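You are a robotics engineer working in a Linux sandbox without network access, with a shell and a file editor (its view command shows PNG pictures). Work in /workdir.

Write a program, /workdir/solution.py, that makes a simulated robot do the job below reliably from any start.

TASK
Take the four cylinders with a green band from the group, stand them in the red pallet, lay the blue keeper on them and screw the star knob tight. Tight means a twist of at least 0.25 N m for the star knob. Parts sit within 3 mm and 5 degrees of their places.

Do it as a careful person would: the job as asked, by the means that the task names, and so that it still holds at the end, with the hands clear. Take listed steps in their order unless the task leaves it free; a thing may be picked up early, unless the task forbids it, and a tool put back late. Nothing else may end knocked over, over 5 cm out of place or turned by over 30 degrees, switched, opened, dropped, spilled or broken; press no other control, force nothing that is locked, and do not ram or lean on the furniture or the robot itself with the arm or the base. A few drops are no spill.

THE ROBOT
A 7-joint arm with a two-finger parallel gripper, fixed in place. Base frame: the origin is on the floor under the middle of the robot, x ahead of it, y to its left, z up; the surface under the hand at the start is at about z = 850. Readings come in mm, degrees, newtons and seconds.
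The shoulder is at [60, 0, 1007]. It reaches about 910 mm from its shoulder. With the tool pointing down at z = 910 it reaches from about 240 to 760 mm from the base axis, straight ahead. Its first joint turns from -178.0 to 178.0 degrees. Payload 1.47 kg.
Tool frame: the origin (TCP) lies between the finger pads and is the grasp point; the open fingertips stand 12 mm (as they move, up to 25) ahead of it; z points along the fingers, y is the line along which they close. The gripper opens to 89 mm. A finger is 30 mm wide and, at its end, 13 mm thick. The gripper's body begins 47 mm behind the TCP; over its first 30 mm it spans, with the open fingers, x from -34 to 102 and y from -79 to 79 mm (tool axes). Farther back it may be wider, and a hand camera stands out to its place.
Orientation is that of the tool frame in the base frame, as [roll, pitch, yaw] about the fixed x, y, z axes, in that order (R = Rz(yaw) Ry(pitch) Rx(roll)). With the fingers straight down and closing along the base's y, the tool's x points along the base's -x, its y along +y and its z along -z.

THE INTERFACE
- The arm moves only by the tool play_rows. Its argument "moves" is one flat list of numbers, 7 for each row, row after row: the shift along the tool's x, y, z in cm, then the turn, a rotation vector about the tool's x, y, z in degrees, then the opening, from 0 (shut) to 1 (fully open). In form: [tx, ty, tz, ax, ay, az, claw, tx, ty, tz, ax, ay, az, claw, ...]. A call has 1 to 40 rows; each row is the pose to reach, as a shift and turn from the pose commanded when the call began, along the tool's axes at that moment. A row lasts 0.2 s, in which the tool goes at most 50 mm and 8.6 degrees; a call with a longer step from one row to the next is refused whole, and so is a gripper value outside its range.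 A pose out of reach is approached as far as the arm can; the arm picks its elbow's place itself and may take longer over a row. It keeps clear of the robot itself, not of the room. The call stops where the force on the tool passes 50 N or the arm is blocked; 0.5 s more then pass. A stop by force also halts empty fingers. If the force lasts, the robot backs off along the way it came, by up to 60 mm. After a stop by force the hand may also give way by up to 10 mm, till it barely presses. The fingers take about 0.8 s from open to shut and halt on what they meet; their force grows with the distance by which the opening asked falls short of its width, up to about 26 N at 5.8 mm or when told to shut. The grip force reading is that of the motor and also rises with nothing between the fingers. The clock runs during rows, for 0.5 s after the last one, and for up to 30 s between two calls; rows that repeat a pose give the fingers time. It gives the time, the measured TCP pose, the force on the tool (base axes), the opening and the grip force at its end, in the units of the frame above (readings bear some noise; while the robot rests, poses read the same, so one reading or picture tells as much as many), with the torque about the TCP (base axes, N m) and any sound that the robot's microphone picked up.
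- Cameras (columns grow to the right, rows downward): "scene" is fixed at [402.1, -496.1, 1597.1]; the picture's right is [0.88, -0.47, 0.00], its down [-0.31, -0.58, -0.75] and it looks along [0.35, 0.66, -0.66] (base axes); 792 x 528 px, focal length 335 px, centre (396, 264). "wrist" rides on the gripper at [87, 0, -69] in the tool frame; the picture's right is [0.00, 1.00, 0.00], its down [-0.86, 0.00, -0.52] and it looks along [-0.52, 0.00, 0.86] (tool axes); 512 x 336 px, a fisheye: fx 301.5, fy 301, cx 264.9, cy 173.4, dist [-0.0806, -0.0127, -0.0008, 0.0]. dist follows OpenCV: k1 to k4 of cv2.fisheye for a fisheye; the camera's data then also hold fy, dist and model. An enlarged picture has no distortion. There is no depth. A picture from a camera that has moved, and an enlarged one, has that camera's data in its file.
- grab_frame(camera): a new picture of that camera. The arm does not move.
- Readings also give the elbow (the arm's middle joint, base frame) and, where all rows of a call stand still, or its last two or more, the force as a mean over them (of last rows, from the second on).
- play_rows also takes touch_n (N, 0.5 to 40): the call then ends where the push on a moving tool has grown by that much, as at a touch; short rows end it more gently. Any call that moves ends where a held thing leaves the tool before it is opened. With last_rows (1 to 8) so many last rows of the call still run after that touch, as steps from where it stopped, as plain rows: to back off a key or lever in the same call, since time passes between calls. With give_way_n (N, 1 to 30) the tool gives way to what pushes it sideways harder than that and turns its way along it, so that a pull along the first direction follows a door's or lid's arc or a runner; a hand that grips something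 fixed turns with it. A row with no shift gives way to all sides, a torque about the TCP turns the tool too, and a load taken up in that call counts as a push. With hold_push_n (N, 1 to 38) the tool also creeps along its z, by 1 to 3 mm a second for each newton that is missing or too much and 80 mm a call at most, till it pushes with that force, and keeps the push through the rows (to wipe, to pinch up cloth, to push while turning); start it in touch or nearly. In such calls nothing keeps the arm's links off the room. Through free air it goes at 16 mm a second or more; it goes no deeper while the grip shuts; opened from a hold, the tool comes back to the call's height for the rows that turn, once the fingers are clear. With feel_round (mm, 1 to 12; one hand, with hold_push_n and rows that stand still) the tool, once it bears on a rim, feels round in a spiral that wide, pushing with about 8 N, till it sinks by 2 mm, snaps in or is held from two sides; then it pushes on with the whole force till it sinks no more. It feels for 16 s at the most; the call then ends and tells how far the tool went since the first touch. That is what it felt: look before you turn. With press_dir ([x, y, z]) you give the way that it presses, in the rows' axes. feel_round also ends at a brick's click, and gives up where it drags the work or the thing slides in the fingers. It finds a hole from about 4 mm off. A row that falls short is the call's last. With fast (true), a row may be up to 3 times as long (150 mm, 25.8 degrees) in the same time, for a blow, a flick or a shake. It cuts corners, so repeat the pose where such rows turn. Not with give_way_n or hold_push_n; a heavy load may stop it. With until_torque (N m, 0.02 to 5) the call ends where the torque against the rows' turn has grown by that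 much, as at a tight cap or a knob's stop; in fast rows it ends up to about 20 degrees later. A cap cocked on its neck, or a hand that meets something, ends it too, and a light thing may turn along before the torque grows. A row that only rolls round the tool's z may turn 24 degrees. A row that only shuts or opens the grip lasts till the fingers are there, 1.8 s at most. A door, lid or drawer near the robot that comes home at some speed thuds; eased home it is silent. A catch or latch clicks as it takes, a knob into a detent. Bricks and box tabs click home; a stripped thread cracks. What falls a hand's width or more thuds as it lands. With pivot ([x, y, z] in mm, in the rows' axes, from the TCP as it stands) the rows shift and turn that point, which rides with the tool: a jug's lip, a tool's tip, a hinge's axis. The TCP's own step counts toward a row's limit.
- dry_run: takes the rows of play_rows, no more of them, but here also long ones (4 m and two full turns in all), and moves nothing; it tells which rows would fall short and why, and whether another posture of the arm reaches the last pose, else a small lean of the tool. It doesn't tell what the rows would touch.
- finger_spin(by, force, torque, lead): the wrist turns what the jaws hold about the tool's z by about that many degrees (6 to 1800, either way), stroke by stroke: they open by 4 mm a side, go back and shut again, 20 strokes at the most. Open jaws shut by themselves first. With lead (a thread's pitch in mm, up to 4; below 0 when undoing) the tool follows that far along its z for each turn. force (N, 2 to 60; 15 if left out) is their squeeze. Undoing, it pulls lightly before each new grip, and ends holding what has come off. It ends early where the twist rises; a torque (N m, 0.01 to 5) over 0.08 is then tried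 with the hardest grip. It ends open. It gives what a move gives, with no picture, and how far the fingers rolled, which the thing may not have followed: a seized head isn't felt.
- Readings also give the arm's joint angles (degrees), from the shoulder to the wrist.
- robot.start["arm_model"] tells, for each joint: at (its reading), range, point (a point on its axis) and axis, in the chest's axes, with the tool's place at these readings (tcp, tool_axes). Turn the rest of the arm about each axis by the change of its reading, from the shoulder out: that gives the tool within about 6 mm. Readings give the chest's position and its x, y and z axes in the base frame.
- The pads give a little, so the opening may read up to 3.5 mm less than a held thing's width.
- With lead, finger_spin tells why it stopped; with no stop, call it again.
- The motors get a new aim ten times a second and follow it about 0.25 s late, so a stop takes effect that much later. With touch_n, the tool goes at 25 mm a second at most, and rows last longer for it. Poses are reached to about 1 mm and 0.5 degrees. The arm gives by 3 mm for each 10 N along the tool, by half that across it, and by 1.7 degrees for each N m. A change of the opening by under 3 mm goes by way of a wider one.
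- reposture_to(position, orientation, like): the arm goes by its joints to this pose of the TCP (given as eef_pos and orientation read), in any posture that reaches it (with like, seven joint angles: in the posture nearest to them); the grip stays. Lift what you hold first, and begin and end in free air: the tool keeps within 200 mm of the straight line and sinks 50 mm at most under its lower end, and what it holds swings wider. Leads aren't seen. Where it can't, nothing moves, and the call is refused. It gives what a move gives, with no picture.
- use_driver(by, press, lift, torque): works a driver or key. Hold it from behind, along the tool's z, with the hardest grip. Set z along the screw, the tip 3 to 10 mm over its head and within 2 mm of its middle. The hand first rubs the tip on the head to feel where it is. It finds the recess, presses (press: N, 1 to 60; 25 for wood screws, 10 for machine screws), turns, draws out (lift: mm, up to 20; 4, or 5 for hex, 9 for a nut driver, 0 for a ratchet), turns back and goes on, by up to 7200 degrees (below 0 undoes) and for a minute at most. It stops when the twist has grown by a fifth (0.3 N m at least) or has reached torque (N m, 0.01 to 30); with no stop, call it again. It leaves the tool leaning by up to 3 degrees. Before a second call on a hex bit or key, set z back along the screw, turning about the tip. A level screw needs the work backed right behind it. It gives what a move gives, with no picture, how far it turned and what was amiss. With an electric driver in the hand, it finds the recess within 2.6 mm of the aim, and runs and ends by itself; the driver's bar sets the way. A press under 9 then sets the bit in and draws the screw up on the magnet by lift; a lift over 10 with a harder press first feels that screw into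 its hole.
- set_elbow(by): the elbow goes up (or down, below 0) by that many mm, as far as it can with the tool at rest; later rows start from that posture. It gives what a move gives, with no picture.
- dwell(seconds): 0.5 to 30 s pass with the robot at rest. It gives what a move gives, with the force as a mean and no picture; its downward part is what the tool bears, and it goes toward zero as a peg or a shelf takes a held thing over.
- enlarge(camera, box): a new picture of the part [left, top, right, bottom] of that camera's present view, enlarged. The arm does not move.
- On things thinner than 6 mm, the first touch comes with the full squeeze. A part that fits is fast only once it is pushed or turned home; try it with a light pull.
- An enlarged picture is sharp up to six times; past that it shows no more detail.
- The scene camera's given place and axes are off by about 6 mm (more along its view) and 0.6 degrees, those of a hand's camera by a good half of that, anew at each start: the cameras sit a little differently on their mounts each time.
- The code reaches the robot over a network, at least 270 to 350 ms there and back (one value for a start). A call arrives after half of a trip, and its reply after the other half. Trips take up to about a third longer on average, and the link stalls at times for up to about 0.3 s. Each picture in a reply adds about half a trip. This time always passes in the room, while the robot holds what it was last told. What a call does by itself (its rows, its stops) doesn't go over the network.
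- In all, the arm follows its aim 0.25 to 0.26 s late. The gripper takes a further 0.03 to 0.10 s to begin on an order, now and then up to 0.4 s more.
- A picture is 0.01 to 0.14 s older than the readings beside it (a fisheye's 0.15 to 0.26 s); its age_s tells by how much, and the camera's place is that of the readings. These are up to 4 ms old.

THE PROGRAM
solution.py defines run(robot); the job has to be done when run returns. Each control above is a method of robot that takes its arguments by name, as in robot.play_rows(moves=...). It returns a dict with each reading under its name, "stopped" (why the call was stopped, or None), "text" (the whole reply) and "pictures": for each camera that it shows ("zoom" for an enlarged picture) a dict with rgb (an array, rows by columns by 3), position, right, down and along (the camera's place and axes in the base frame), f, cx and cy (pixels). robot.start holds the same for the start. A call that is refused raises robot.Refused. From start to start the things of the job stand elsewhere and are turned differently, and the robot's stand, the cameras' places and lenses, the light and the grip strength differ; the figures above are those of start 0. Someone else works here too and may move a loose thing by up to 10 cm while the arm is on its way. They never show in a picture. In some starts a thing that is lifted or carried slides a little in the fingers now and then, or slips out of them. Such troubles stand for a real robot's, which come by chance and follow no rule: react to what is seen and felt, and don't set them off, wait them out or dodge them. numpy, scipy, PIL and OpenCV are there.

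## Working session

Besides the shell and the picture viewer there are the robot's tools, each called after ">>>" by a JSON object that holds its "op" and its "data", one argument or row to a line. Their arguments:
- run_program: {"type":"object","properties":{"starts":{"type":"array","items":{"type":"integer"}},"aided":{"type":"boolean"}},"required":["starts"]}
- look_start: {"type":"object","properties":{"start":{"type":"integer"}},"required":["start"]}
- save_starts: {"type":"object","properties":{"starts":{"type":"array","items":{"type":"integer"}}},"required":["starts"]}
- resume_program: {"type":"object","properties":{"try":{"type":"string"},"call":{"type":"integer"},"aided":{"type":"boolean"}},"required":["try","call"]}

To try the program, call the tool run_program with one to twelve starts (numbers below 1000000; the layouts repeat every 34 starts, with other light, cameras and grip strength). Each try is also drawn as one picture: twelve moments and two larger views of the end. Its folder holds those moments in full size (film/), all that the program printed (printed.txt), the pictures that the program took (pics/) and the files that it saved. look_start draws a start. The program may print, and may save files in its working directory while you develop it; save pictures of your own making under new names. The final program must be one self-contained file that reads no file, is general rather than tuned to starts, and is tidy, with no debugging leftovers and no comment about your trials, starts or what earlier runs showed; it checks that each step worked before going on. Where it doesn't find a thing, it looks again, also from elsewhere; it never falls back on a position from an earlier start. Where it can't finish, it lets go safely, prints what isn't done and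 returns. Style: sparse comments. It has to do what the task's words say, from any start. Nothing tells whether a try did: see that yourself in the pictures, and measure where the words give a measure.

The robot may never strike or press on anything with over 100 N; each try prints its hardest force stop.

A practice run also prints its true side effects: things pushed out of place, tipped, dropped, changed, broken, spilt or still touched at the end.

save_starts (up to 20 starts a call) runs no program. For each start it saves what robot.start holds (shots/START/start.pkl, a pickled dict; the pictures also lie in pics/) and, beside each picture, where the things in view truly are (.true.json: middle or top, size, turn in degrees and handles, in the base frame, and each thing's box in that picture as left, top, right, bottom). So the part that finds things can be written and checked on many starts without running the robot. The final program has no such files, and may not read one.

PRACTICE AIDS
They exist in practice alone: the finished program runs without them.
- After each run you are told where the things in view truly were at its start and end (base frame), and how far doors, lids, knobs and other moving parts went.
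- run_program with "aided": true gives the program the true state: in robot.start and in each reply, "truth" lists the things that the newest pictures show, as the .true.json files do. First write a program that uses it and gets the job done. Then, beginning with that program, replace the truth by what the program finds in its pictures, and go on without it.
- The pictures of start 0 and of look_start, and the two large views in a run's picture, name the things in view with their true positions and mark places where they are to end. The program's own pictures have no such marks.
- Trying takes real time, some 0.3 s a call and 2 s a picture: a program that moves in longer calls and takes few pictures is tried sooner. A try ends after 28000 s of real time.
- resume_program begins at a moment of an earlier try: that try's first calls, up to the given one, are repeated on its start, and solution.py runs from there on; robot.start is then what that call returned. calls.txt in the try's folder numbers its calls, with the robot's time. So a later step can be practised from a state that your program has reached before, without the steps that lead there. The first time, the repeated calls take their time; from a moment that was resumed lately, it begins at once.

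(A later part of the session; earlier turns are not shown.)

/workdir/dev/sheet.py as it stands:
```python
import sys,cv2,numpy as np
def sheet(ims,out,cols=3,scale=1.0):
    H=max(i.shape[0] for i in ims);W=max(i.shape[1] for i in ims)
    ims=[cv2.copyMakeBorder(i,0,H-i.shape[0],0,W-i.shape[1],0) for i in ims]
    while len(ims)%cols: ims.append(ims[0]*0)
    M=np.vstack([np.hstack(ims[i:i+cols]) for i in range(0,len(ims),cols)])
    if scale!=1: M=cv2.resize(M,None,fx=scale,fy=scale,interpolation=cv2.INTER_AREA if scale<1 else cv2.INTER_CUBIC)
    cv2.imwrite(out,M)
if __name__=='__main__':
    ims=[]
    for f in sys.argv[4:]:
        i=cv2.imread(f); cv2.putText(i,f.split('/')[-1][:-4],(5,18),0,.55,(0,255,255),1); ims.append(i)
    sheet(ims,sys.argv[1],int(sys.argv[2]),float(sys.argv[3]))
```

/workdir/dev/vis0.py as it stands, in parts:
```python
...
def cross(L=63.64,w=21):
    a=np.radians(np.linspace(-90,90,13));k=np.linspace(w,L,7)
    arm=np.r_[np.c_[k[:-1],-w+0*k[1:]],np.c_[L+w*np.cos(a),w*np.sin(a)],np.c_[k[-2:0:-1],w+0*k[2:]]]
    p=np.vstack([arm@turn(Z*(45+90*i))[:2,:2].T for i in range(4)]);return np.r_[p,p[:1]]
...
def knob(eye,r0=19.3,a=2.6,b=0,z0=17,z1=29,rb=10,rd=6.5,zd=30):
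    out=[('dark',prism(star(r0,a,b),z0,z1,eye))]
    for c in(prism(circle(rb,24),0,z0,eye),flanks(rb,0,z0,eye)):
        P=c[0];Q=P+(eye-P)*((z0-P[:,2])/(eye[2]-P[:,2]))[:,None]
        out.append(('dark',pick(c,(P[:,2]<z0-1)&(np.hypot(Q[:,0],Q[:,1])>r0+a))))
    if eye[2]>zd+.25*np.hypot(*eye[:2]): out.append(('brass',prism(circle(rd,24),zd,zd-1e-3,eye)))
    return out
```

View /workdir/pics/s_a.png

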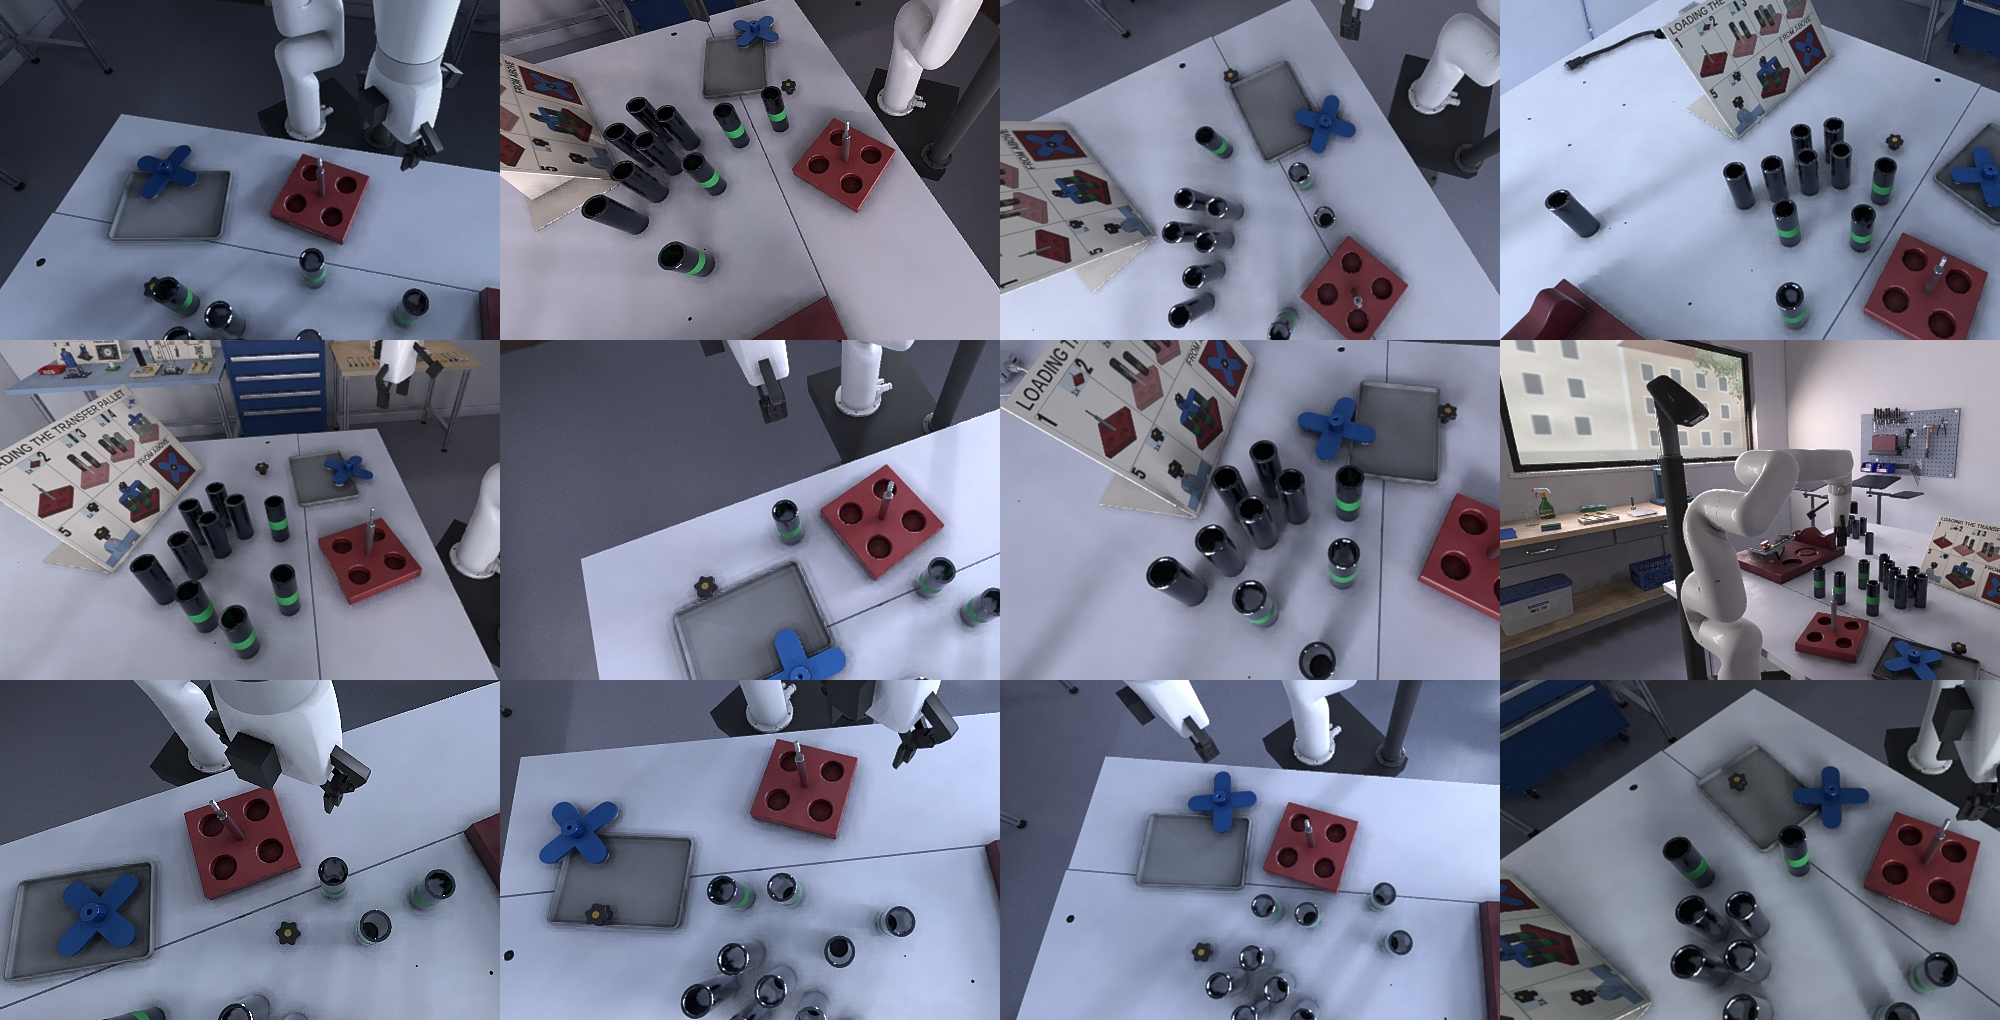

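```bash
cd /workdir; python - <<'E'
import pickle,json,numpy as np,glob
np.set_printoptions(precision=0,suppress=True,linewidth=200)
allt={}
for i in range(34):
    s=pickle.load(open(f'shots/{i}/start.pkl','rb'))
    T={}
    for c in('scene','wrist'):
        for t in json.load(open(f'shots/{i}/pics/000_{c}.true.json'))['things']: T[(t['name'],*t['centre'])]=t
    allt[i]=list(T.values())
    g=lambda n:[t for t in T.values() if t['name']==n]
    k=g('keeper cross');n=g('star knob');p=g('transfer pallet')
    f=lambda l:' '.join(f"({t['centre'][0]:.0f},{t['centre'][1]:.0f},{t['centre'][2]:.0f},t{t['tilt']})" for t in l)
    print(i,'cam',s['pictures']['scene']['position'],'eef',np.array(s['eef_pos']),'P',np.array(p[0]['centre'][:2]) if p else '','K',f(k),'N',f(n),len(g('banded cylinder')),len(g('black cylinder')),{t['name'] for t in T.values()}-{'banded cylinder','black cylinder','star knob','keeper cross','transfer pallet'} or '')
pickle.dump(allt,open('dev/layouts.pkl','wb'))
E
```

```text
0 cam [ 402. -496. 1597.] eef [  81.  382. 1199.] P [186. 324.] K (403,110,874,t0) N (549,103,869,t0) 4 0 
1 cam [ 398.  648. 1596.] eef [ 138.  424. 1173.] P [193. 303.] K (468,29,873,t3) N (587,293,865,t0) 4 2 
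2 cam [  51.  648. 1435.] eef [ 397.  268. 1159.] P [133. 344.] K (551,-24,872,t2) N (354,168,865,t0) 4 5 {'keeper tray'}
3 cam [ 220.  499. 1595.] eef [ 289.  135. 1180.] P [150. 611.] K (332,228,872,t2) N (618,167,865,t0) 4 0 {'keeper tray'}
4 cam [  53.  499. 1596.] eef [ 374.  -24. 1118.] P [264. 272.] K (492,41,874,t0) N (634,220,865,t0) 4 0 {'keeper tray'}
5 cam [  53.  647. 1437.] eef [ 390.  -33. 1117.] P [260. 256.] K (497,0,873,t3) N (718,163,865,t0) 4 0 {'keeper tray'}
6 cam [ 399.  648. 1596.] eef [ 348.  279. 1198.] P [192. 398.] K (448,613,872,t2) N (557,399,865,t0) 4 0 {'keeper tray'}
7 cam [ 222.  648. 1436.] eef [ 167.  442. 1154.] P [207. 319.] K (590,336,872,t2) N (466,136,865,t0) 4 2 
8 cam [ 221. -644. 1440.] eef [ 332.  324. 1136.] P [299. 201.] K (501,60,874,t0) N (643,92,865,t0) 4 6 {'keeper tray'}
9 cam [ 398.  499. 1436.] eef [ 238.  377. 1113.] P [271. 243.] K (499,79,874,t0) N (392,405,865,t0) 4 6 
10 cam [ 399.  499. 1435.] eef [ 197.  391. 1136.] P [211. 271.] K (569,-18,872,t2) N (648,145,869,t0) 4 3 
11 cam [ 399.  499. 1595.] eef [ 354.   70. 1125.] P [286. 281.] K (381,46,872,t2) N (617,317,865,t0) 4 1 {'keeper tray'}
12 cam [ 400.  647. 1436.] eef [ 216.  396. 1117.] P [200. 393.] K (364,208,872,t2) N (567,155,869,t0) 4 4 
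13 cam [ 399. -495. 1438.] eef [ 390.  268. 1143.] P [373. 291.] K (349,-25,874,t0) N (574,-8,865,t0) 4 4 {'keeper tray'}
14 cam [ 399.  645. 1438.] eef [ 382. -105. 1120.] P [427. 135.] K (628,-155,873,t3) N (434,-417,865,t0) 4 1 {'keeper tray'}
15 cam [ 399.  498. 1596.] eef [ 386.  114. 1104.] P [337. 327.] K (669,86,872,t2) N (684,294,865,t0) 4 0 {'keeper tray'}
16 cam [ 401. -646. 1597.] eef [ 335.  277. 1132.] P [364. 112.] K (360,-329,872,t2) N (581,-168,865,t0) 4 0 
17 cam [ 399.  648. 1436.] eef [ 196.  375. 1109.] P [253. 321.] K (409,145,874,t0) N (529,-45,865,t0) 4 5 {'keeper tray'}
18 cam [ 399.  499. 1435.] eef [ 178.  474. 1140.] P [268. 325.] K (477,157,873,t3) N (592,294,865,t0) 4 0 
19 cam [ 397.  648. 1436.] eef [ 124.  446. 1189.] P [196. 323.] K (499,113,873,t3) N (568,-21,869,t0) 4 0 
20 cam [ 222.  498. 1436.] eef [ 354.  233. 1173.] P [238. 358.] K (380,174,873,t3) N (535,273,869,t0) 4 2 {'keeper tray'}
21 cam [  54.  498. 1597.] eef [ 338. -329. 1139.] P [408.  66.] K (634,-240,871,t1) N (501,-340,869,t0) 4 0 {'keeper tray'}
22 cam [ 219.  648. 1596.] eef [ -40.  397. 1203.] P [231. 301.] K (543,95,874,t0) N (377,201,865,t0) 4 0 
23 cam [ 222.  498. 1436.] eef [ 290.  138. 1178.] P [211. 360.] K (474,312,873,t2) N (634,145,865,t0) 4 0 {'keeper tray'}
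24 cam [ 220.  497. 1436.] eef [ 390.  121. 1133.] P [261. 262.] K (487,9,873,t3) N (646,101,869,t0) 4 3 {'keeper tray'}
25 cam [ 222.  648. 1596.] eef [ 295.  122. 1169.] P [222. 354.] K (472,183,874,t0) N (635,289,865,t0) 4 0 {'keeper tray'}
26 cam [ 400.  648. 1595.] eef [ 128.  443. 1101.] P [182. 401.] K (389,202,873,t3) N (578,138,865,t0) 4 2 
27 cam [ 221.  648. 1596.] eef [ 340.  163. 1154.] P [186. 357.] K (643,134,872,t2) N (367,70,865,t0) 4 2 {'keeper tray'}
28 cam [ 400.  499. 1595.] eef [  49.  415. 1155.] P [254. 428.] K (537,313,874,t0) N (652,246,869,t0) 4 0 
29 cam [ 223.  648. 1437.] eef [ 164.  324. 1145.] P [164. 313.] K (375,110,873,t1) N (582,245,865,t0) 4 2 
30 cam [ 401.  647. 1596.] eef [ 391.   20. 1124.] P [208. 327.] K (362,84,872,t2) N (492,178,869,t0) 4 0 {'keeper tray'}
31 cam [ 399.  648. 1436.] eef [ 265.  423. 1176.] P [194. 323.] K (496,126,873,t3) N (691,96,865,t0) 4 6 
32 cam [ 399.  647. 1596.] eef [ 297.  120. 1190.] P [304. 312.] K (421,80,873,t1) N (639,233,865,t0) 4 0 {'keeper tray'}
33 cam [  54.  500. 1437.] eef [ 374.  154. 1113.] P [178. 339.] K (449,35,873,t3) N (538,144,869,t0) 4 3 {'keeper tray'}
```

```bash
cd /workdir; df -h . | tail -1; cat dev/e10.py | head -30; grep -h "range" runs/00*/printed.txt | head -2 | cut -c1-900; grep -h -o "joints allow[^.]*" -r runs/*/printed.txt | head -2; ls runs/016_start1/pics | tail -8
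```

```text
/dev/vda        252G  1.9G   80G   3% /
def run(robot):
    a = Arm(robot);P=np.array([193.,303,1000]);C=np.array([419.,575,873])
    a.go(a.cp,claw=.65,hold=3); a.go(at(P,1100),claw=1)
    for e,y,t in (([545,580,1120],200,-18),([520,590,1200],200,-22),([449,644,1200],235,-28)):
        R=down(y,t);p=np.array(e)-R@[87,0,-69]
        try: a.repost(p,y,t);a.zoom(C+[50,5,0] if e[0]>500 else [449,644,900],50)
        except robot.Refused as e: print(e)
{'at': [86.49, -12.83, 0.33, 91.89, 0.07, 100.93, -93.2], 'range': [[-175.0, 175.0], [-116.0, 118.0], [-175.0, 175.0], [-3.0, 181.0], [-175.0, 175.0], [-95.0, 178.0], [-175.0, 175.0]], 'point': [[60.0, 0.0, 0.0], [60.0, 0.0, 0.0], [56.0, -64.9, 285.7], [58.9, -13.8, 297.3], [76.6, 307.3, 438.4], [76.6, 307.3, 438.4], [80.8, 383.2, 341.4]], 'axis': [[0.0, 0.0, 1.0], [-0.9981, 0.0613, 0.0], [-0.0136, -0.2216, 0.9751], [-0.9984, 0.0558, -0.0013], [0.0545, 0.9803, 0.1897], [-0.9985, 0.0555, 0.0], [0.0, 0.0, -1.0]], 'slides': [False, False, False, False, False, False, False], 'tcp': [80.8, 383.2, 191.6], 'tool_axes': [[-1.0, -0.0003, 0.0], [-0.0003, 1.0, 0.0], [0.0, 0.0, -1.0]]}
joints allow a turn about the tool's z of: [0
joints allow a turn about the tool's z of: [190
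201_wrist.json
201_wrist.png
203_zoom.json
203_zoom.png
205_zoom.json
205_zoom.png
207_zoom.json
207_zoom.png
```

```bash
cd /workdir; cat > src/a_base.py <<'E'
"""Loads the transfer pallet: four banded cylinders, the keeper, then the star knob.

Lengths are in mm and angles in degrees. A pose is a place p and a rotation matrix R.
"""
from itertools import product

import cv2
import numpy as np
from scipy.spatial.transform import Rotation

X, Y, Z = np.eye(3)
TABLE = 850.0
SHOULDER = np.array([60.0, 0.0, 1006.5])
CAMERA = np.array([87.0, 0.0, -69.0])
FULL_OPENING = 88.8
MAX_TWIST = 150


class Setback(Exception):
    """A step did not work; the job goes on from a new survey."""


# ---------------------------------------------------------------- geometry

def turn(vector):
    return Rotation.from_rotvec(vector, degrees=True).as_matrix()


def turn_of(R):
    return Rotation.from_matrix(R).as_rotvec(degrees=True)


def norm(v):
    return np.linalg.norm(v, axis=-1)


def unit(v):
    return v / np.maximum(norm(v), 1e-9)[..., None]


def wrap(angle, period=360):
    return (angle + period / 2) % period - period / 2


def at(p, z):
    return np.array([p[0], p[1], z], float)


def apart(a, b):
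    return norm((a - b)[..., :2])


def swing(a, b):
    """The shortest turn, as a rotation vector, from direction a to direction b."""
    axis = np.cross(a, b)
    return unit(axis) * np.degrees(np.arctan2(norm(axis), a @ b))


def tilt_of(R):
    return np.degrees(np.arccos(np.clip(R[2, 2], -1, 1)))


def yaw_of(R):
    return np.degrees(np.arctan2(R[1, 0] - R[0, 1], R[0, 0] + R[1, 1]))


def heading(p):
    return np.degrees(np.arctan2(p[1], p[0] - SHOULDER[0]))


def polar(angle, radius, z):
    return at(SHOULDER + turn(Z * angle) @ X * radius, z)


def hand(yaw, pitch=0.0):
    """Fingers down, the camera's side toward yaw and raised by pitch."""
    return turn(Z * yaw) @ turn(-Y * pitch) @ turn(X * 180)


def twist_of(p, R):
    """About the last joint's angle at this pose."""
    side = turn(swing(R[:, 2], -Z)) @ R[:, 0]
    return wrap(heading(p) - np.degrees(np.arctan2(side[1], side[0])))


def slack(p, R):
    """How far the pose lies within the arm's reach."""
    z = R[..., 2]
    wrist = p - 246.8 * z - SHOULDER
    along = (wrist * z).sum(-1)
    outer = 648.8 - np.hypot(along, norm(wrist - along[..., None] * z) - 76)
    return np.minimum(outer, np.minimum(apart(p, SHOULDER), norm(wrist[..., :2]) + 30) - 205)


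def arc(p0, R0, p1, R1, count):
    """Poses from one to another round the robot, with the wrist inside its range."""
    k = np.linspace(0, 1, count)[:, None]
    ends = [[heading(p), apart(p, SHOULDER), p[2], twist_of(p, R),
             *turn(-Z * heading(p)) @ swing(-Z, R[:, 2])] for p, R in ((p0, R0), (p1, R1))]
    way = (1 - k) * ends[0] + k * ends[1]
    about = turn(way[:, :1] * Z)
    p = about[:, :, 0] * way[:, 1:2] + way[:, 2:3] * Z + at(SHOULDER, 0)
    return p, about @ turn(way[:, 4:]) @ turn(-way[:, 3:4] * Z) @ hand(0)
E
cat > src/c_arm.py <<'E'


# ---------------------------------------------------------------- the arm

class Arm:
    """Moves in the base frame and keeps track of the measured and the commanded pose."""

    def __init__(self, robot):
        self.robot = robot
        self.mount = np.r_[CAMERA, 0, 0, 0]
        self.offsets = []
        self.read(robot.start)
        self.sync()
        self.claw = 0.0 if robot.start["gripper_force"] > 10 else self.opening / FULL_OPENING

    def read(self, reply):
        model = self.robot.start["arm_model"]
        p = np.array(model["tcp"], float)
        for i in reversed(range(7)):
            R = turn(unit(np.array(model["axis"][i])) * (reply["joint angles"][i] - model["at"][i]))
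            p = model["point"][i] + R @ (p - model["point"][i])
        # The joint angles are less noisy than the TCP reading, which gives their offset.
        self.offsets = self.offsets[-11:] + [reply["eef_pos"] - p]
        self.p = p + np.mean(self.offsets, axis=0)
        self.R = Rotation.from_euler("xyz", reply["orientation"], degrees=True).as_matrix()
        self.opening = reply["opening"]
        self.reply = reply
        return reply

    def call(self, control, **arguments):
        try:
            return self.read(getattr(self.robot, control)(**arguments))
        except self.robot.Refused as refusal:
            raise Setback(f"{control} was refused: {refusal}") from None

    def sync(self):
        self.aim_p, self.aim_R = self.p, self.R

    @property
    def holding(self):
        return self.claw == 0 and self.opening > 8

    def follow(self, ps, Rs, step=40.0, **options):
        """Goes through these poses, easing in and out; tells whether it got to the last."""
        ps, Rs = np.array([self.aim_p, *ps]), np.array([self.aim_R, *Rs])
        shifts, turns = np.diff(ps, axis=0), turn_of(Rs[:-1].transpose(0, 2, 1) @ Rs[1:])
        marks = np.r_[0, np.cumsum(np.maximum(norm(shifts), norm(turns) * step / 8) + 1e-6)]
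        pace = np.zeros(0)
        while pace.sum() < marks[-1]:
            k = np.arange(len(pace) + 1)
            pace = np.minimum(step, 1.5 * 1.7 ** np.minimum(k + 2, k[::-1]))
        way = np.interp(np.cumsum(pace) / pace.sum() * marks[-1], marks, np.arange(len(marks)))
        way = np.r_[way, way[-1], way[-1]]
        i = np.minimum(way.astype(int), len(shifts) - 1)
        share = (way - i)[:, None]
        ps, Rs = ps[i] + share * shifts[i], Rs[i] @ turn(share * turns[i])
        while len(ps):
            turns = turn_of(self.aim_R.T @ Rs[:40])
            count = int(np.cumprod(norm(turns) < 165).sum())
            rows = np.c_[(ps[:count] - self.aim_p) @ self.aim_R / 10, turns[:count], [self.claw] * count]
            reply = self.call("play_rows", moves=rows.ravel().tolist(), **options)
            p, R, ps, Rs = ps[count - 1], Rs[count - 1], ps[count:], Rs[count:]
            miss = turn_of(R.T @ self.R)
            if reply["stopped"] or "out of reach" in reply["text"] or norm(self.p - p) > 12:
                self.sync()
                return False
            trust = 0.0 if len(ps) else 0.3
            self.aim_p, self.aim_R = p + trust * (self.p - p), R @ turn(trust * miss)
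        return True

    def move(self, p, R=None, step=40.0, **options):
        return self.follow([p], [self.aim_R if R is None else R], step, **options)

    def set_fingers(self, width):
        self.claw = float(np.clip(width / FULL_OPENING, 0, 1))
        self.call("play_rows", moves=[0, 0, 0, 0, 0, 0, self.claw] * 4)

    def repose(self, p, R):
        """Goes by the joints, which also brings the elbow back to the top."""
        self.call("reposture_to", position=p.tolist(),
                  orientation=Rotation.from_matrix(R).as_euler("xyz", degrees=True).tolist(),
                  like=[float(heading(p)), 0, 0, 90, 0, 90, float(twist_of(p, R))])
        self.sync()
        if self.reply["stopped"]:
            raise Setback(self.reply["stopped"])
E
cat > dev/wrap.py <<'E'


# ---- development wrapper
import pickle as _pk, time as _tm, traceback as _tb
np.set_printoptions(precision=2, suppress=True, linewidth=170)
_LOG = []
_run = run
class _Rec:
    def __init__(s, r):
        s._r = r; s.start = r.start; s.Refused = r.Refused; _LOG.append(('start', {}, s._pack(r.start)))
    def _pack(s, r):
        r = dict(r)
        if r.get('pictures'):
            r['pictures'] = {k: {**v, 'rgb': cv2.imencode('.png', np.asarray(v['rgb']))[1]} for k, v in r['pictures'].items()}
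        return r
    def __getattr__(s, name):
        def f(**kw):
            try: r = getattr(s._r, name)(**kw)
            except s.Refused as e:
                _LOG.append((name, kw, str(e))); raise
            _LOG.append((name, kw, s._pack(r)))
            return r
        return f
def run(robot):
    try: _run(_Rec(robot))
    except Exception: print(_tb.format_exc()[-900:])
    finally: _pk.dump(_LOG, open('log.pkl', 'wb'))
E
cat > dev/x1.py <<'E'


def run(robot):
    a=Arm(robot)
    for h in (85,45,5,-35):
        R=hand(h,31);a.repose(polar(h,520,1370)-R@CAMERA,R)
        robot.grab_frame(camera='wrist')
E
cat src/a_base.py src/c_arm.py dev/x1.py dev/wrap.py > solution.py
python - <<'E'
import sys;sys.path.insert(0,'/workdir')
import solution as s, numpy as np
print(s.hand(180), s.hand(0,31), s.twist_of(np.array([80.6,382.5,1198]),s.hand(180)))
p,R=s.arc(np.array([80.6,382.5,1198]),s.hand(180),np.array([500,0,900.]),s.hand(20,30),3);print(p,R[-1]-s.hand(20,30),R[0]-s.hand(180))
print(s.slack(np.array([[756,0,950.],[736,0,1005]]),np.array([s.hand(0)]*2)))
E
```

```text
[[-1.  0.  0.]
 [ 0.  1.  0.]
 [ 0.  0. -1.]] [[ 0.86 -0.    0.52]
 [ 0.   -1.   -0.  ]
 [ 0.52  0.   -0.86]] -93.08275528511214
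[[  80.6   382.5  1198.  ]
 [ 358.72  283.06 1049.  ]
 [ 500.      0.    900.  ]] [[ 0.  0.  0.]
 [ 0.  0. -0.]
 [ 0.  0. -0.]] [[-0. -0. -0.]
 [-0.  0.  0.]
 [-0.  0.  0.]]
[0.25 0.59]
```

>>> {"op": "run_program", "data": {
  "starts": [1,3,5,6,7,14,16,21,28,31],
  "aided": true
}}

```text
start 1: the program ran to its end; ended at 12 s after 8 calls; force stops 0; side effects: none; picture: runs/020_start1/film.png
truly, at the start (base frame, mm): transfer pallet middle [193.0, 303.0, 936.0], turned 124.0 degrees; banded cylinder middle [199.0, 616.0, 909.0], turned 163.0 degrees; banded cylinder middle [308.0, 452.0, 909.0], turned 119.0 degrees; banded cylinder middle [549.0, 353.0, 909.0], turned -140.0 degrees; banded cylinder middle [387.0, 568.0, 909.0], turned 128.0 degrees; keeper cross middle [468.0, 29.0, 873.0], turned 78.0 degrees; star knob middle [587.0, 293.0, 865.0], turned -169.0 degrees; black cylinder middle [490.0, 443.0, 909.0], turned 66.0 degrees; black cylinder middle [488.0, 517.0, 909.0], turned 29.0 degrees
truly, at the end (base frame, mm): transfer pallet middle [193.0, 303.0, 936.0], turned 124.0 degrees; banded cylinder middle [199.0, 616.0, 909.0], turned 163.0 degrees; banded cylinder middle [308.0, 452.0, 909.0], turned 119.0 degrees; banded cylinder middle [549.0, 353.0, 909.0], turned -140.0 degrees; banded cylinder middle [387.0, 568.0, 909.0], turned 128.0 degrees; keeper cross middle [468.0, 29.0, 873.0], turned 78.0 degrees; star knob middle [587.0, 293.0, 865.0], turned -169.0 degrees

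start 3: the program ran to its end; ended at 12 s after 8 calls; force stops 0; side effects: none; picture: runs/020_start3/film.png
truly, at the start (base frame, mm): transfer pallet middle [150.0, 611.0, 936.0], turned -114.0 degrees; banded cylinder middle [342.0, 392.0, 909.0], turned -100.0 degrees; banded cylinder middle [283.0, 714.0, 909.0], turned 158.0 degrees; banded cylinder middle [260.0, 471.0, 909.0], turned 52.0 degrees; banded cylinder middle [572.0, 367.0, 909.0], turned 156.0 degrees; keeper cross middle [332.0, 228.0, 872.0], turned 45.0 degrees; star knob middle [618.0, 167.0, 865.0], turned 111.0 degrees; keeper tray middle [472.0, 222.0, 857.0], turned -47.0 degrees
truly, at the end (base frame, mm): transfer pallet middle [150.0, 611.0, 936.0], turned -114.0 degrees; banded cylinder middle [342.0, 392.0, 909.0], turned -100.0 degrees; banded cylinder middle [283.0, 714.0, 909.0], turned 158.0 degrees; banded cylinder middle [260.0, 471.0, 909.0], turned 52.0 degrees; banded cylinder middle [572.0, 367.0, 909.0], turned 156.0 degrees; keeper cross middle [332.0, 228.0, 872.0], turned 45.0 degrees; star knob middle [618.0, 167.0, 865.0], turned 111.0 degrees

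start 5: the program ran to its end; ended at 13 s after 8 calls; force stops 0; side effects: none; picture: runs/020_start5/film.png
truly, at the start (base frame, mm): transfer pallet middle [260.0, 256.0, 936.0], turned 151.0 degrees; banded cylinder middle [330.0, 563.0, 909.0], turned -174.0 degrees; banded cylinder middle [481.0, 322.0, 909.0], turned -24.0 degrees; banded cylinder middle [433.0, 578.0, 909.0], turned 148.0 degrees; banded cylinder middle [325.0, 453.0, 909.0], turned 18.0 degrees; keeper cross middle [497.0, 0.0, 873.0], turned 55.0 degrees; star knob middle [718.0, 163.0, 865.0], turned -125.0 degrees; keeper tray middle [552.0, 67.0, 857.0], turned -39.0 degrees
truly, at the end (base frame, mm): transfer pallet middle [260.0, 256.0, 936.0], turned 151.0 degrees; banded cylinder middle [330.0, 563.0, 909.0], turned -174.0 degrees; banded cylinder middle [481.0, 322.0, 909.0], turned -24.0 degrees; banded cylinder middle [433.0, 578.0, 909.0], turned 148.0 degrees; banded cylinder middle [325.0, 453.0, 909.0], turned 18.0 degrees; keeper cross middle [497.0, 0.0, 873.0], turned 55.0 degrees; star knob middle [718.0, 163.0, 865.0], turned -125.0 degrees

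start 6: the program ran to its end; ended at 12 s after 8 calls; force stops 0; side effects: none; picture: runs/020_start6/film.png
truly, at the start (base frame, mm): transfer pallet middle [192.0, 398.0, 936.0], turned 105.0 degrees; banded cylinder middle [-7.0, 744.0, 909.0], turned 146.0 degrees; banded cylinder middle [112.0, 634.0, 909.0], turned 133.0 degrees; banded cylinder middle [372.0, 352.0, 909.0], turned -116.0 degrees; banded cylinder middle [166.0, 554.0, 909.0], turned 161.0 degrees; keeper cross middle [448.0, 613.0, 872.0], turned -133.0 degrees; star knob middle [557.0, 399.0, 865.0], turned 97.0 degrees; keeper tray middle [502.0, 503.0, 857.0], turned 3.0 degrees
truly, at the end (base frame, mm): transfer pallet middle [192.0, 398.0, 936.0], turned 105.0 degrees; banded cylinder middle [-7.0, 744.0, 909.0], turned 146.0 degrees; banded cylinder middle [112.0, 634.0, 909.0], turned 133.0 degrees; banded cylinder middle [372.0, 352.0, 909.0], turned -116.0 degrees; banded cylinder middle [166.0, 554.0, 909.0], turned 161.0 degrees; keeper cross middle [448.0, 613.0, 872.0], turned -133.0 degrees; star knob middle [557.0, 399.0, 865.0], turned 97.0 degrees

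start 7: the program ran to its end; ended at 11 s after 8 calls; force stops 0; side effects: none; picture: runs/020_start7/film.png
truly, at the start (base frame, mm): transfer pallet middle [207.0, 319.0, 936.0], turned 112.0 degrees; banded cylinder middle [379.0, 664.0, 909.0], turned -28.0 degrees; banded cylinder middle [345.0, 527.0, 909.0], turned -24.0 degrees; banded cylinder middle [434.0, 438.0, 909.0], turned 26.0 degrees; banded cylinder middle [258.0, 645.0, 909.0], turned -167.0 degrees; keeper cross middle [590.0, 336.0, 872.0], turned 76.0 degrees; star knob middle [466.0, 136.0, 865.0], turned 71.0 degrees; black cylinder middle [490.0, 514.0, 909.0], turned 66.0 degrees; black cylinder middle [488.0, 587.0, 909.0], turned 29.0 degrees
truly, at the end (base frame, mm): transfer pallet middle [207.0, 319.0, 936.0], turned 112.0 degrees; banded cylinder middle [379.0, 664.0, 909.0], turned -28.0 degrees; banded cylinder middle [345.0, 527.0, 909.0], turned -24.0 degrees; banded cylinder middle [434.0, 438.0, 909.0], turned 26.0 degrees; banded cylinder middle [258.0, 645.0, 909.0], turned -167.0 degrees; keeper cross middle [590.0, 336.0, 872.0], turned 76.0 degrees; star knob middle [466.0, 136.0, 865.0], turned 71.0 degrees

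start 14: the program ran to its end; ended at 14 s after 8 calls; force stops 0; side effects: none; picture: runs/020_start14/film.png
truly, at the start (base frame, mm): transfer pallet middle [427.0, 135.0, 936.0], turned -15.0 degrees; banded cylinder middle [657.0, -26.0, 909.0], turned 44.0 degrees; banded cylinder middle [628.0, 80.0, 909.0], turned 75.0 degrees; banded cylinder middle [710.0, 149.0, 909.0], turned 127.0 degrees; banded cylinder middle [623.0, 175.0, 909.0], turned -164.0 degrees; keeper cross middle [628.0, -155.0, 873.0], turned -70.0 degrees; star knob middle [434.0, -417.0, 865.0], turned 48.0 degrees; keeper tray middle [548.0, -230.0, 857.0], turned -90.0 degrees; black cylinder middle [760.0, -33.0, 909.0], turned 21.0 degrees
truly, at the end (base frame, mm): transfer pallet middle [427.0, 135.0, 936.0], turned -15.0 degrees; banded cylinder middle [657.0, -26.0, 909.0], turned 44.0 degrees; banded cylinder middle [628.0, 80.0, 909.0], turned 75.0 degrees; banded cylinder middle [710.0, 149.0, 909.0], turned 127.0 degrees; banded cylinder middle [623.0, 175.0, 909.0], turned -164.0 degrees; keeper cross middle [628.0, -155.0, 873.0], turned -70.0 degrees; star knob middle [434.0, -417.0, 865.0], turned 48.0 degrees; keeper tray middle [548.0, -230.0, 857.0], turned -90.0 degrees

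start 16: the program ran to its end; ended at 13 s after 8 calls; force stops 0; side effects: none; picture: runs/020_start16/film.png
truly, at the start (base frame, mm): transfer pallet middle [364.0, 112.0, 936.0], turned 115.0 degrees; banded cylinder middle [662.0, 173.0, 909.0], turned 63.0 degrees; banded cylinder middle [439.0, 272.0, 909.0], turned 174.0 degrees; banded cylinder middle [532.0, 18.0, 909.0], turned -154.0 degrees; banded cylinder middle [763.0, 295.0, 909.0], turned 107.0 degrees; keeper cross middle [360.0, -329.0, 872.0], turned 100.0 degrees; star knob middle [581.0, -168.0, 865.0], turned 171.0 degrees
truly, at the end (base frame, mm): transfer pallet middle [364.0, 112.0, 936.0], turned 115.0 degrees; banded cylinder middle [662.0, 173.0, 909.0], turned 63.0 degrees; banded cylinder middle [532.0, 18.0, 909.0], turned -154.0 degrees; banded cylinder middle [763.0, 295.0, 909.0], turned 107.0 degrees; keeper cross middle [360.0, -329.0, 872.0], turned 100.0 degrees; star knob middle [581.0, -168.0, 865.0], turned 171.0 degrees; keeper tray middle [433.0, -197.0, 857.0], turned -93.0 degrees

start 21: the program ran to its end; ended at 12 s after 8 calls; force stops 0; side effects: none; picture: runs/020_start21/film.png
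truly, at the start (base frame, mm): transfer pallet middle [408.0, 66.0, 936.0], turned 56.0 degrees; banded cylinder middle [643.0, 247.0, 909.0], turned -161.0 degrees; banded cylinder middle [596.0, 69.0, 909.0], turned -149.0 degrees; banded cylinder middle [620.0, -13.0, 909.0], turned 158.0 degrees; banded cylinder middle [670.0, 148.0, 909.0], turned -22.0 degrees; keeper cross middle [634.0, -240.0, 871.0], turned 81.0 degrees; star knob middle [501.0, -340.0, 869.0], turned 14.0 degrees; keeper tray middle [476.0, -230.0, 857.0], turned -90.0 degrees
truly, at the end (base frame, mm): transfer pallet middle [408.0, 66.0, 936.0], turned 56.0 degrees; banded cylinder middle [643.0, 247.0, 909.0], turned -161.0 degrees; banded cylinder middle [596.0, 69.0, 909.0], turned -149.0 degrees; banded cylinder middle [620.0, -13.0, 909.0], turned 158.0 degrees; banded cylinder middle [670.0, 148.0, 909.0], turned -22.0 degrees; keeper cross middle [634.0, -240.0, 871.0], turned 81.0 degrees; star knob middle [501.0, -340.0, 869.0], turned 14.0 degrees; keeper tray middle [476.0, -230.0, 857.0], turned -90.0 degrees

start 28: the program ran to its end; ended at 11 s after 8 calls; force stops 0; side effects: none; picture: runs/020_start28/film.png
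truly, at the start (base frame, mm): transfer pallet middle [254.0, 428.0, 936.0], turned -30.0 degrees; banded cylinder middle [349.0, 720.0, 909.0], turned 125.0 degrees; banded cylinder middle [468.0, 467.0, 909.0], turned -31.0 degrees; banded cylinder middle [370.0, 542.0, 909.0], turned 123.0 degrees; banded cylinder middle [297.0, 623.0, 909.0], turned 17.0 degrees; keeper cross middle [537.0, 313.0, 874.0], turned -55.0 degrees; star knob middle [652.0, 246.0, 869.0], turned 61.0 degrees
truly, at the end (base frame, mm): transfer pallet middle [254.0, 428.0, 936.0], turned -30.0 degrees; banded cylinder middle [349.0, 720.0, 909.0], turned 125.0 degrees; banded cylinder middle [468.0, 467.0, 909.0], turned -31.0 degrees; banded cylinder middle [370.0, 542.0, 909.0], turned 123.0 degrees; banded cylinder middle [297.0, 623.0, 909.0], turned 17.0 degrees; keeper cross middle [537.0, 313.0, 874.0], turned -55.0 degrees; star knob middle [652.0, 246.0, 869.0], turned 61.0 degrees

start 31: the program ran to its end; ended at 12 s after 8 calls; force stops 0; side effects: none; picture: runs/020_start31/film.png
truly, at the start (base frame, mm): transfer pallet middle [194.0, 323.0, 936.0], turned -172.0 degrees; banded cylinder middle [245.0, 595.0, 909.0], turned 122.0 degrees; banded cylinder middle [257.0, 501.0, 909.0], turned 148.0 degrees; banded cylinder middle [370.0, 631.0, 909.0], turned 66.0 degrees; banded cylinder middle [504.0, 331.0, 909.0], turned -126.0 degrees; keeper cross middle [496.0, 126.0, 873.0], turned -71.0 degrees; star knob middle [691.0, 96.0, 865.0], turned 157.0 degrees; black cylinder middle [490.0, 443.0, 909.0], turned 66.0 degrees; black cylinder middle [488.0, 517.0, 909.0], turned 29.0 degrees; black cylinder middle [484.0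, 590.0, 909.0], turned -8.0 degrees; black cylinder middle [564.0, 443.0, 909.0], turned 103.0 degrees; black cylinder middle [560.0, 517.0, 909.0], turned 140.0 degrees; black cylinder middle [484.0, 666.0, 909.0], turned -45.0 degrees
truly, at the end (base frame, mm): transfer pallet middle [194.0, 323.0, 936.0], turned -172.0 degrees; banded cylinder middle [245.0, 595.0, 909.0], turned 122.0 degrees; banded cylinder middle [257.0, 501.0, 909.0], turned 148.0 degrees; banded cylinder middle [370.0, 631.0, 909.0], turned 66.0 degrees; banded cylinder middle [504.0, 331.0, 909.0], turned -126.0 degrees; keeper cross middle [496.0, 126.0, 873.0], turned -71.0 degrees; star knob middle [691.0, 96.0, 865.0], turned 157.0 degrees
```

```bash
cd /workdir; cat > dev/logs.py <<'E'
import pickle,cv2,numpy as np,sys,glob
sys.path.insert(0,'/workdir/dev')
from sheet import sheet
np.set_printoptions(precision=2, suppress=True, linewidth=170)
def load(run):
    L=pickle.load(open(f'/workdir/runs/{run}/log.pkl','rb'))
    for n,k,r in L:
        if isinstance(r,dict):
            for v in (r.get('pictures') or {}).values(): v['rgb']=cv2.imdecode(v['rgb'],1)
    return L
E
python - <<'E'
import sys;sys.path.insert(0,'dev')
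from logs import *
ims=[]
for s in (1,5,6,14):
    L=load(f'020_start{s}');ims+=[r['pictures']['wrist']['rgb'][...,::-1] for n,k,r in L if n=='grab_frame']
sheet(ims,'pics/s_a.png',4,1)
print({k:v for k,v in L[2][2].items() if k not in('pictures','truth')})
E
```

```text
{'stopped': None, 'text': 'taken', 'taken': ''}
```

View /workdir/pics/s_a.png

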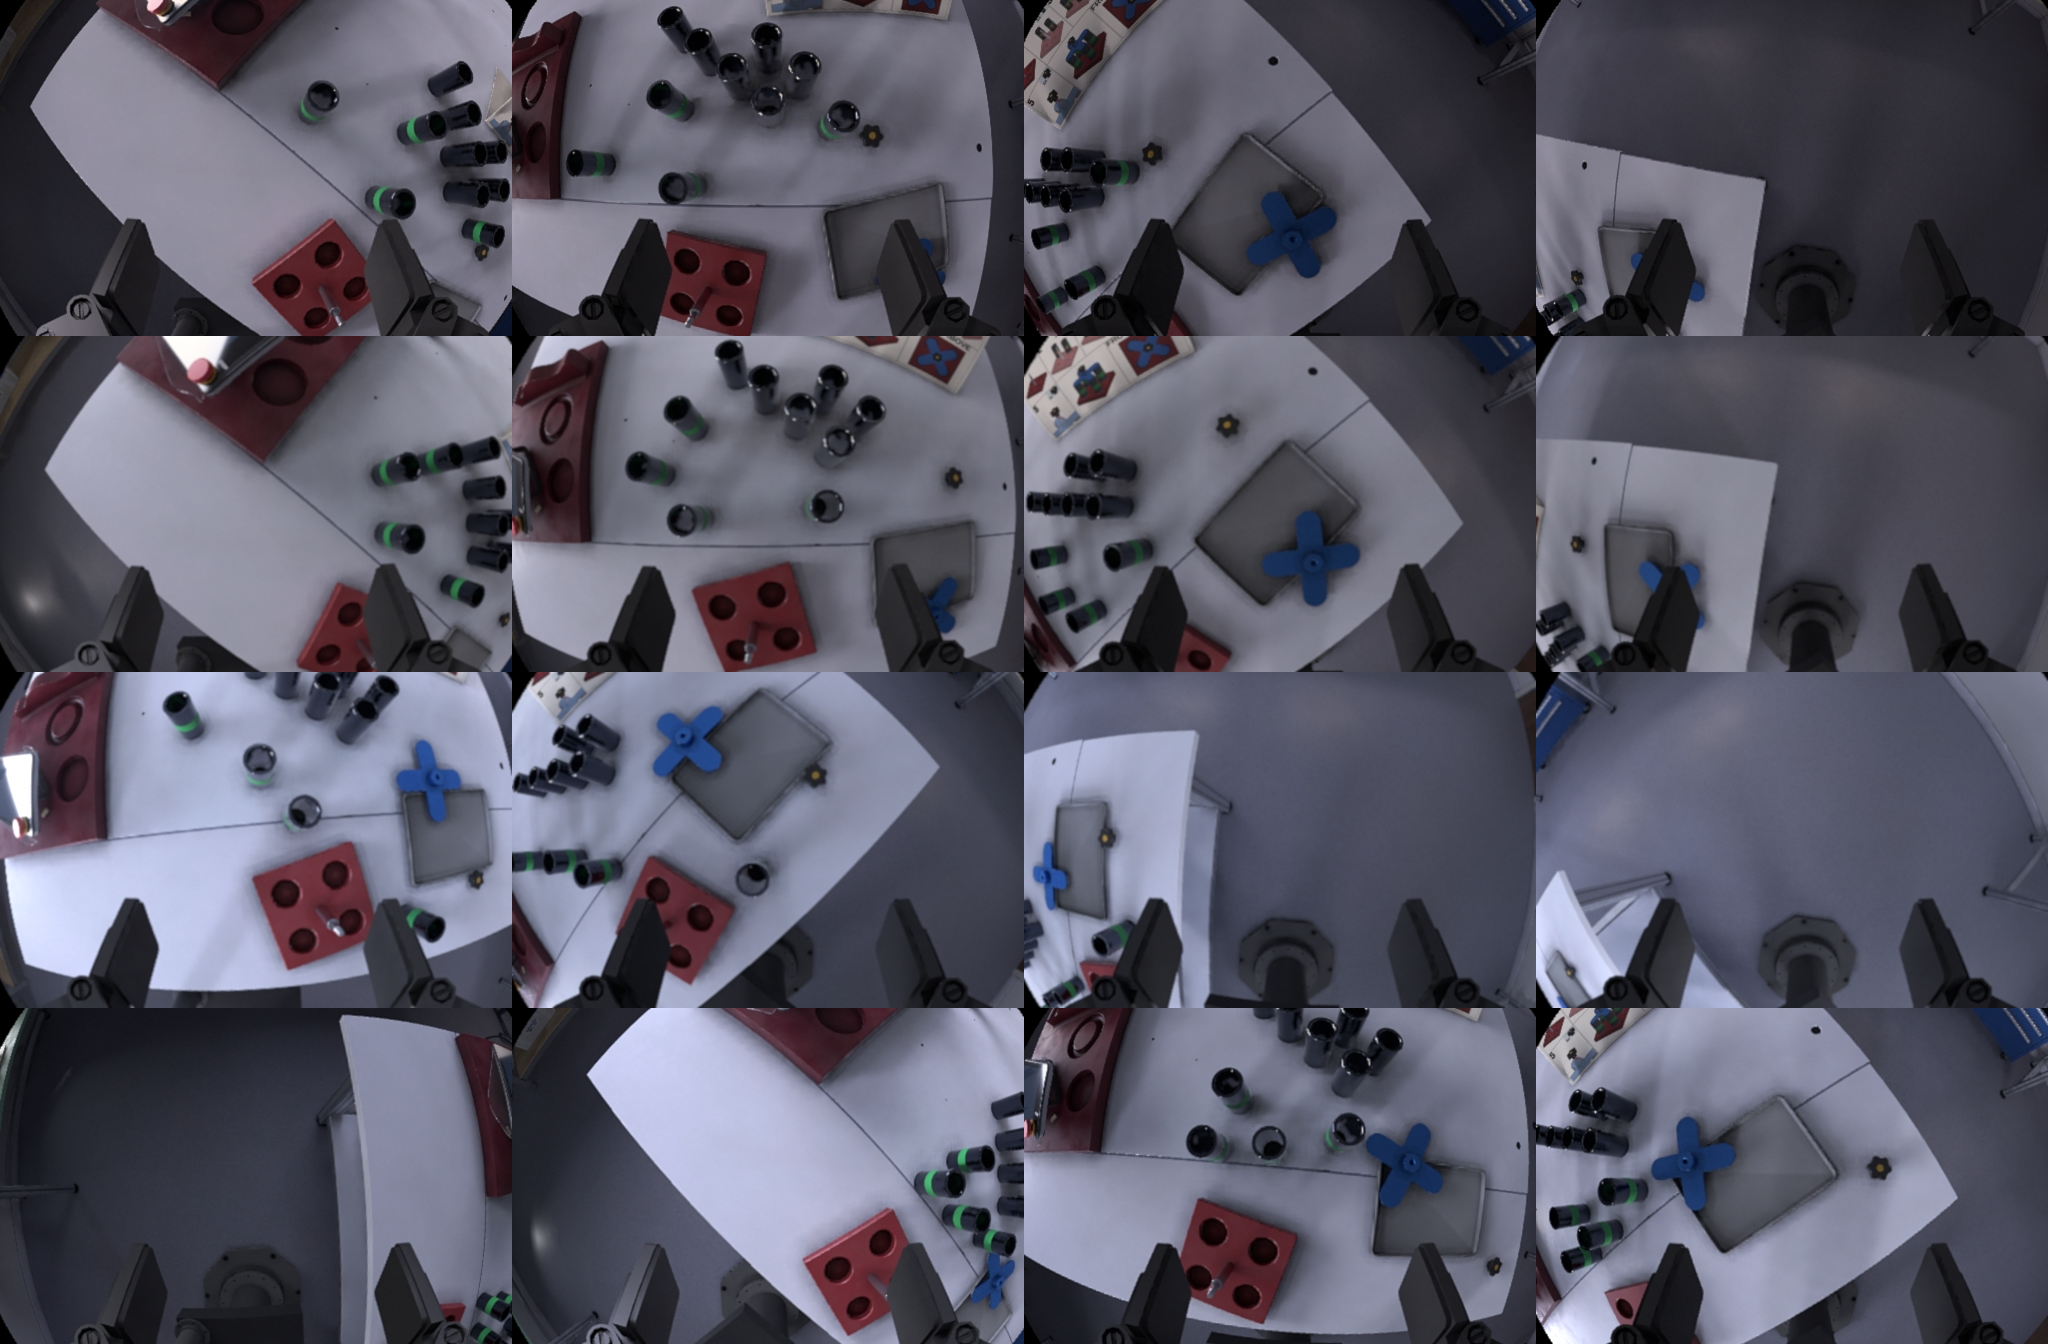

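```bash
cd /workdir; cat > src/b_vision.py <<'E'


# ---------------------------------------------------------------- pictures

class View:
    """A wrist picture with the tool's pose; mount is the camera's place and turn on the tool."""

    def __init__(self, picture, p, R, mount):
        self.picture, self.p, self.R, self.mount = picture, p, R, mount
        self.rgb = np.float32(picture["rgb"])
        if picture.get("dist") is not None:
            v, u = np.indices(self.rgb.shape[:2])
            side, below = abs(u - picture["cx"]), v - picture["cy"]
            fingers = (below > 40) & (side > 105 - 0.2 * below) & (side < 110 + 0.9 * below)
            self.rgb[fingers | (np.hypot(side, below) > 262)] = np.nan

    @property
    def eye(self):
        return self.p + self.R @ self.mount[:3]

    def project(self, points):
        c = self.picture
        axes = np.array([c["right"], c["down"], c["along"]]) @ turn(self.R @ self.mount[3:]).T
        x, y, z = np.moveaxis((points - self.eye) @ axes.T, -1, 0)
        if c.get("dist") is None:
            scale = 1 / np.maximum(z, 1e-3)
        else:
            r = np.hypot(x, y) + 1e-9
            angle = np.arctan2(r, z)
            scale = angle * np.polyval([*c["dist"][::-1], 1], np.minimum(angle, 1.2) ** 2) / r
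        return c["cx"] + c["f"] * x * scale - 0.5, c["cy"] + c.get("fy", c["f"]) * y * scale - 0.5

    def sample(self, points):
        u, v = np.float32(self.project(points))
        return cv2.remap(self.rgb, u, v, cv2.INTER_LINEAR, borderValue=(np.nan,) * 3)
E
cat > dev/t1.py <<'E'
from logs import *
import warnings;warnings.simplefilter('ignore')
exec(open('/workdir/src/a_base.py').read());exec(open('/workdir/src/b_vision.py').read())
def views(run):
    L=load(run);V=[];T={}
    for n,k,r in L:
        for t in r.get('truth') or []: T[(t['name'],*t['centre'])]=t
        if 'eef_pos' in r: p=np.array(r['eef_pos']);R=Rotation.from_euler('xyz',r['orientation'],degrees=True).as_matrix()
        if n=='grab_frame': V.append(View(r['pictures']['wrist'],p,R,np.r_[CAMERA,0,0,0]))
    return V,list(T.values())
CELL=2.5;O=np.array([-300,-700.]);gx,gy=np.meshgrid(np.arange(520)*CELL+O[0],np.arange(660)*CELL+O[1],indexing='ij')
grid=lambda z:np.dstack([gx,gy,0*gx+z])
if __name__=='__main__':
  out=[]
  for s in (1,5,6,14):
    V,T=views(f'020_start{s}');row=[]
    for z in (850,966):
        B=[]
        for v in V:
            w=np.nanpercentile(v.rgb[...,1],92);B.append(v.sample(grid(z))/w)
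        B=np.array(B);k=np.nan_to_num(B[...,1]).argmax(0);im=np.take_along_axis(B,k[None,...,None],0)[0]
        row.append(np.uint8(np.clip(np.nan_to_num(im)*220,0,255))[::-1,::-1,::-1])
    out+=row
  sheet(out,'/workdir/pics/s_a.png',4,.75)
E
python dev/t1.py
```

```text
(no output)
```

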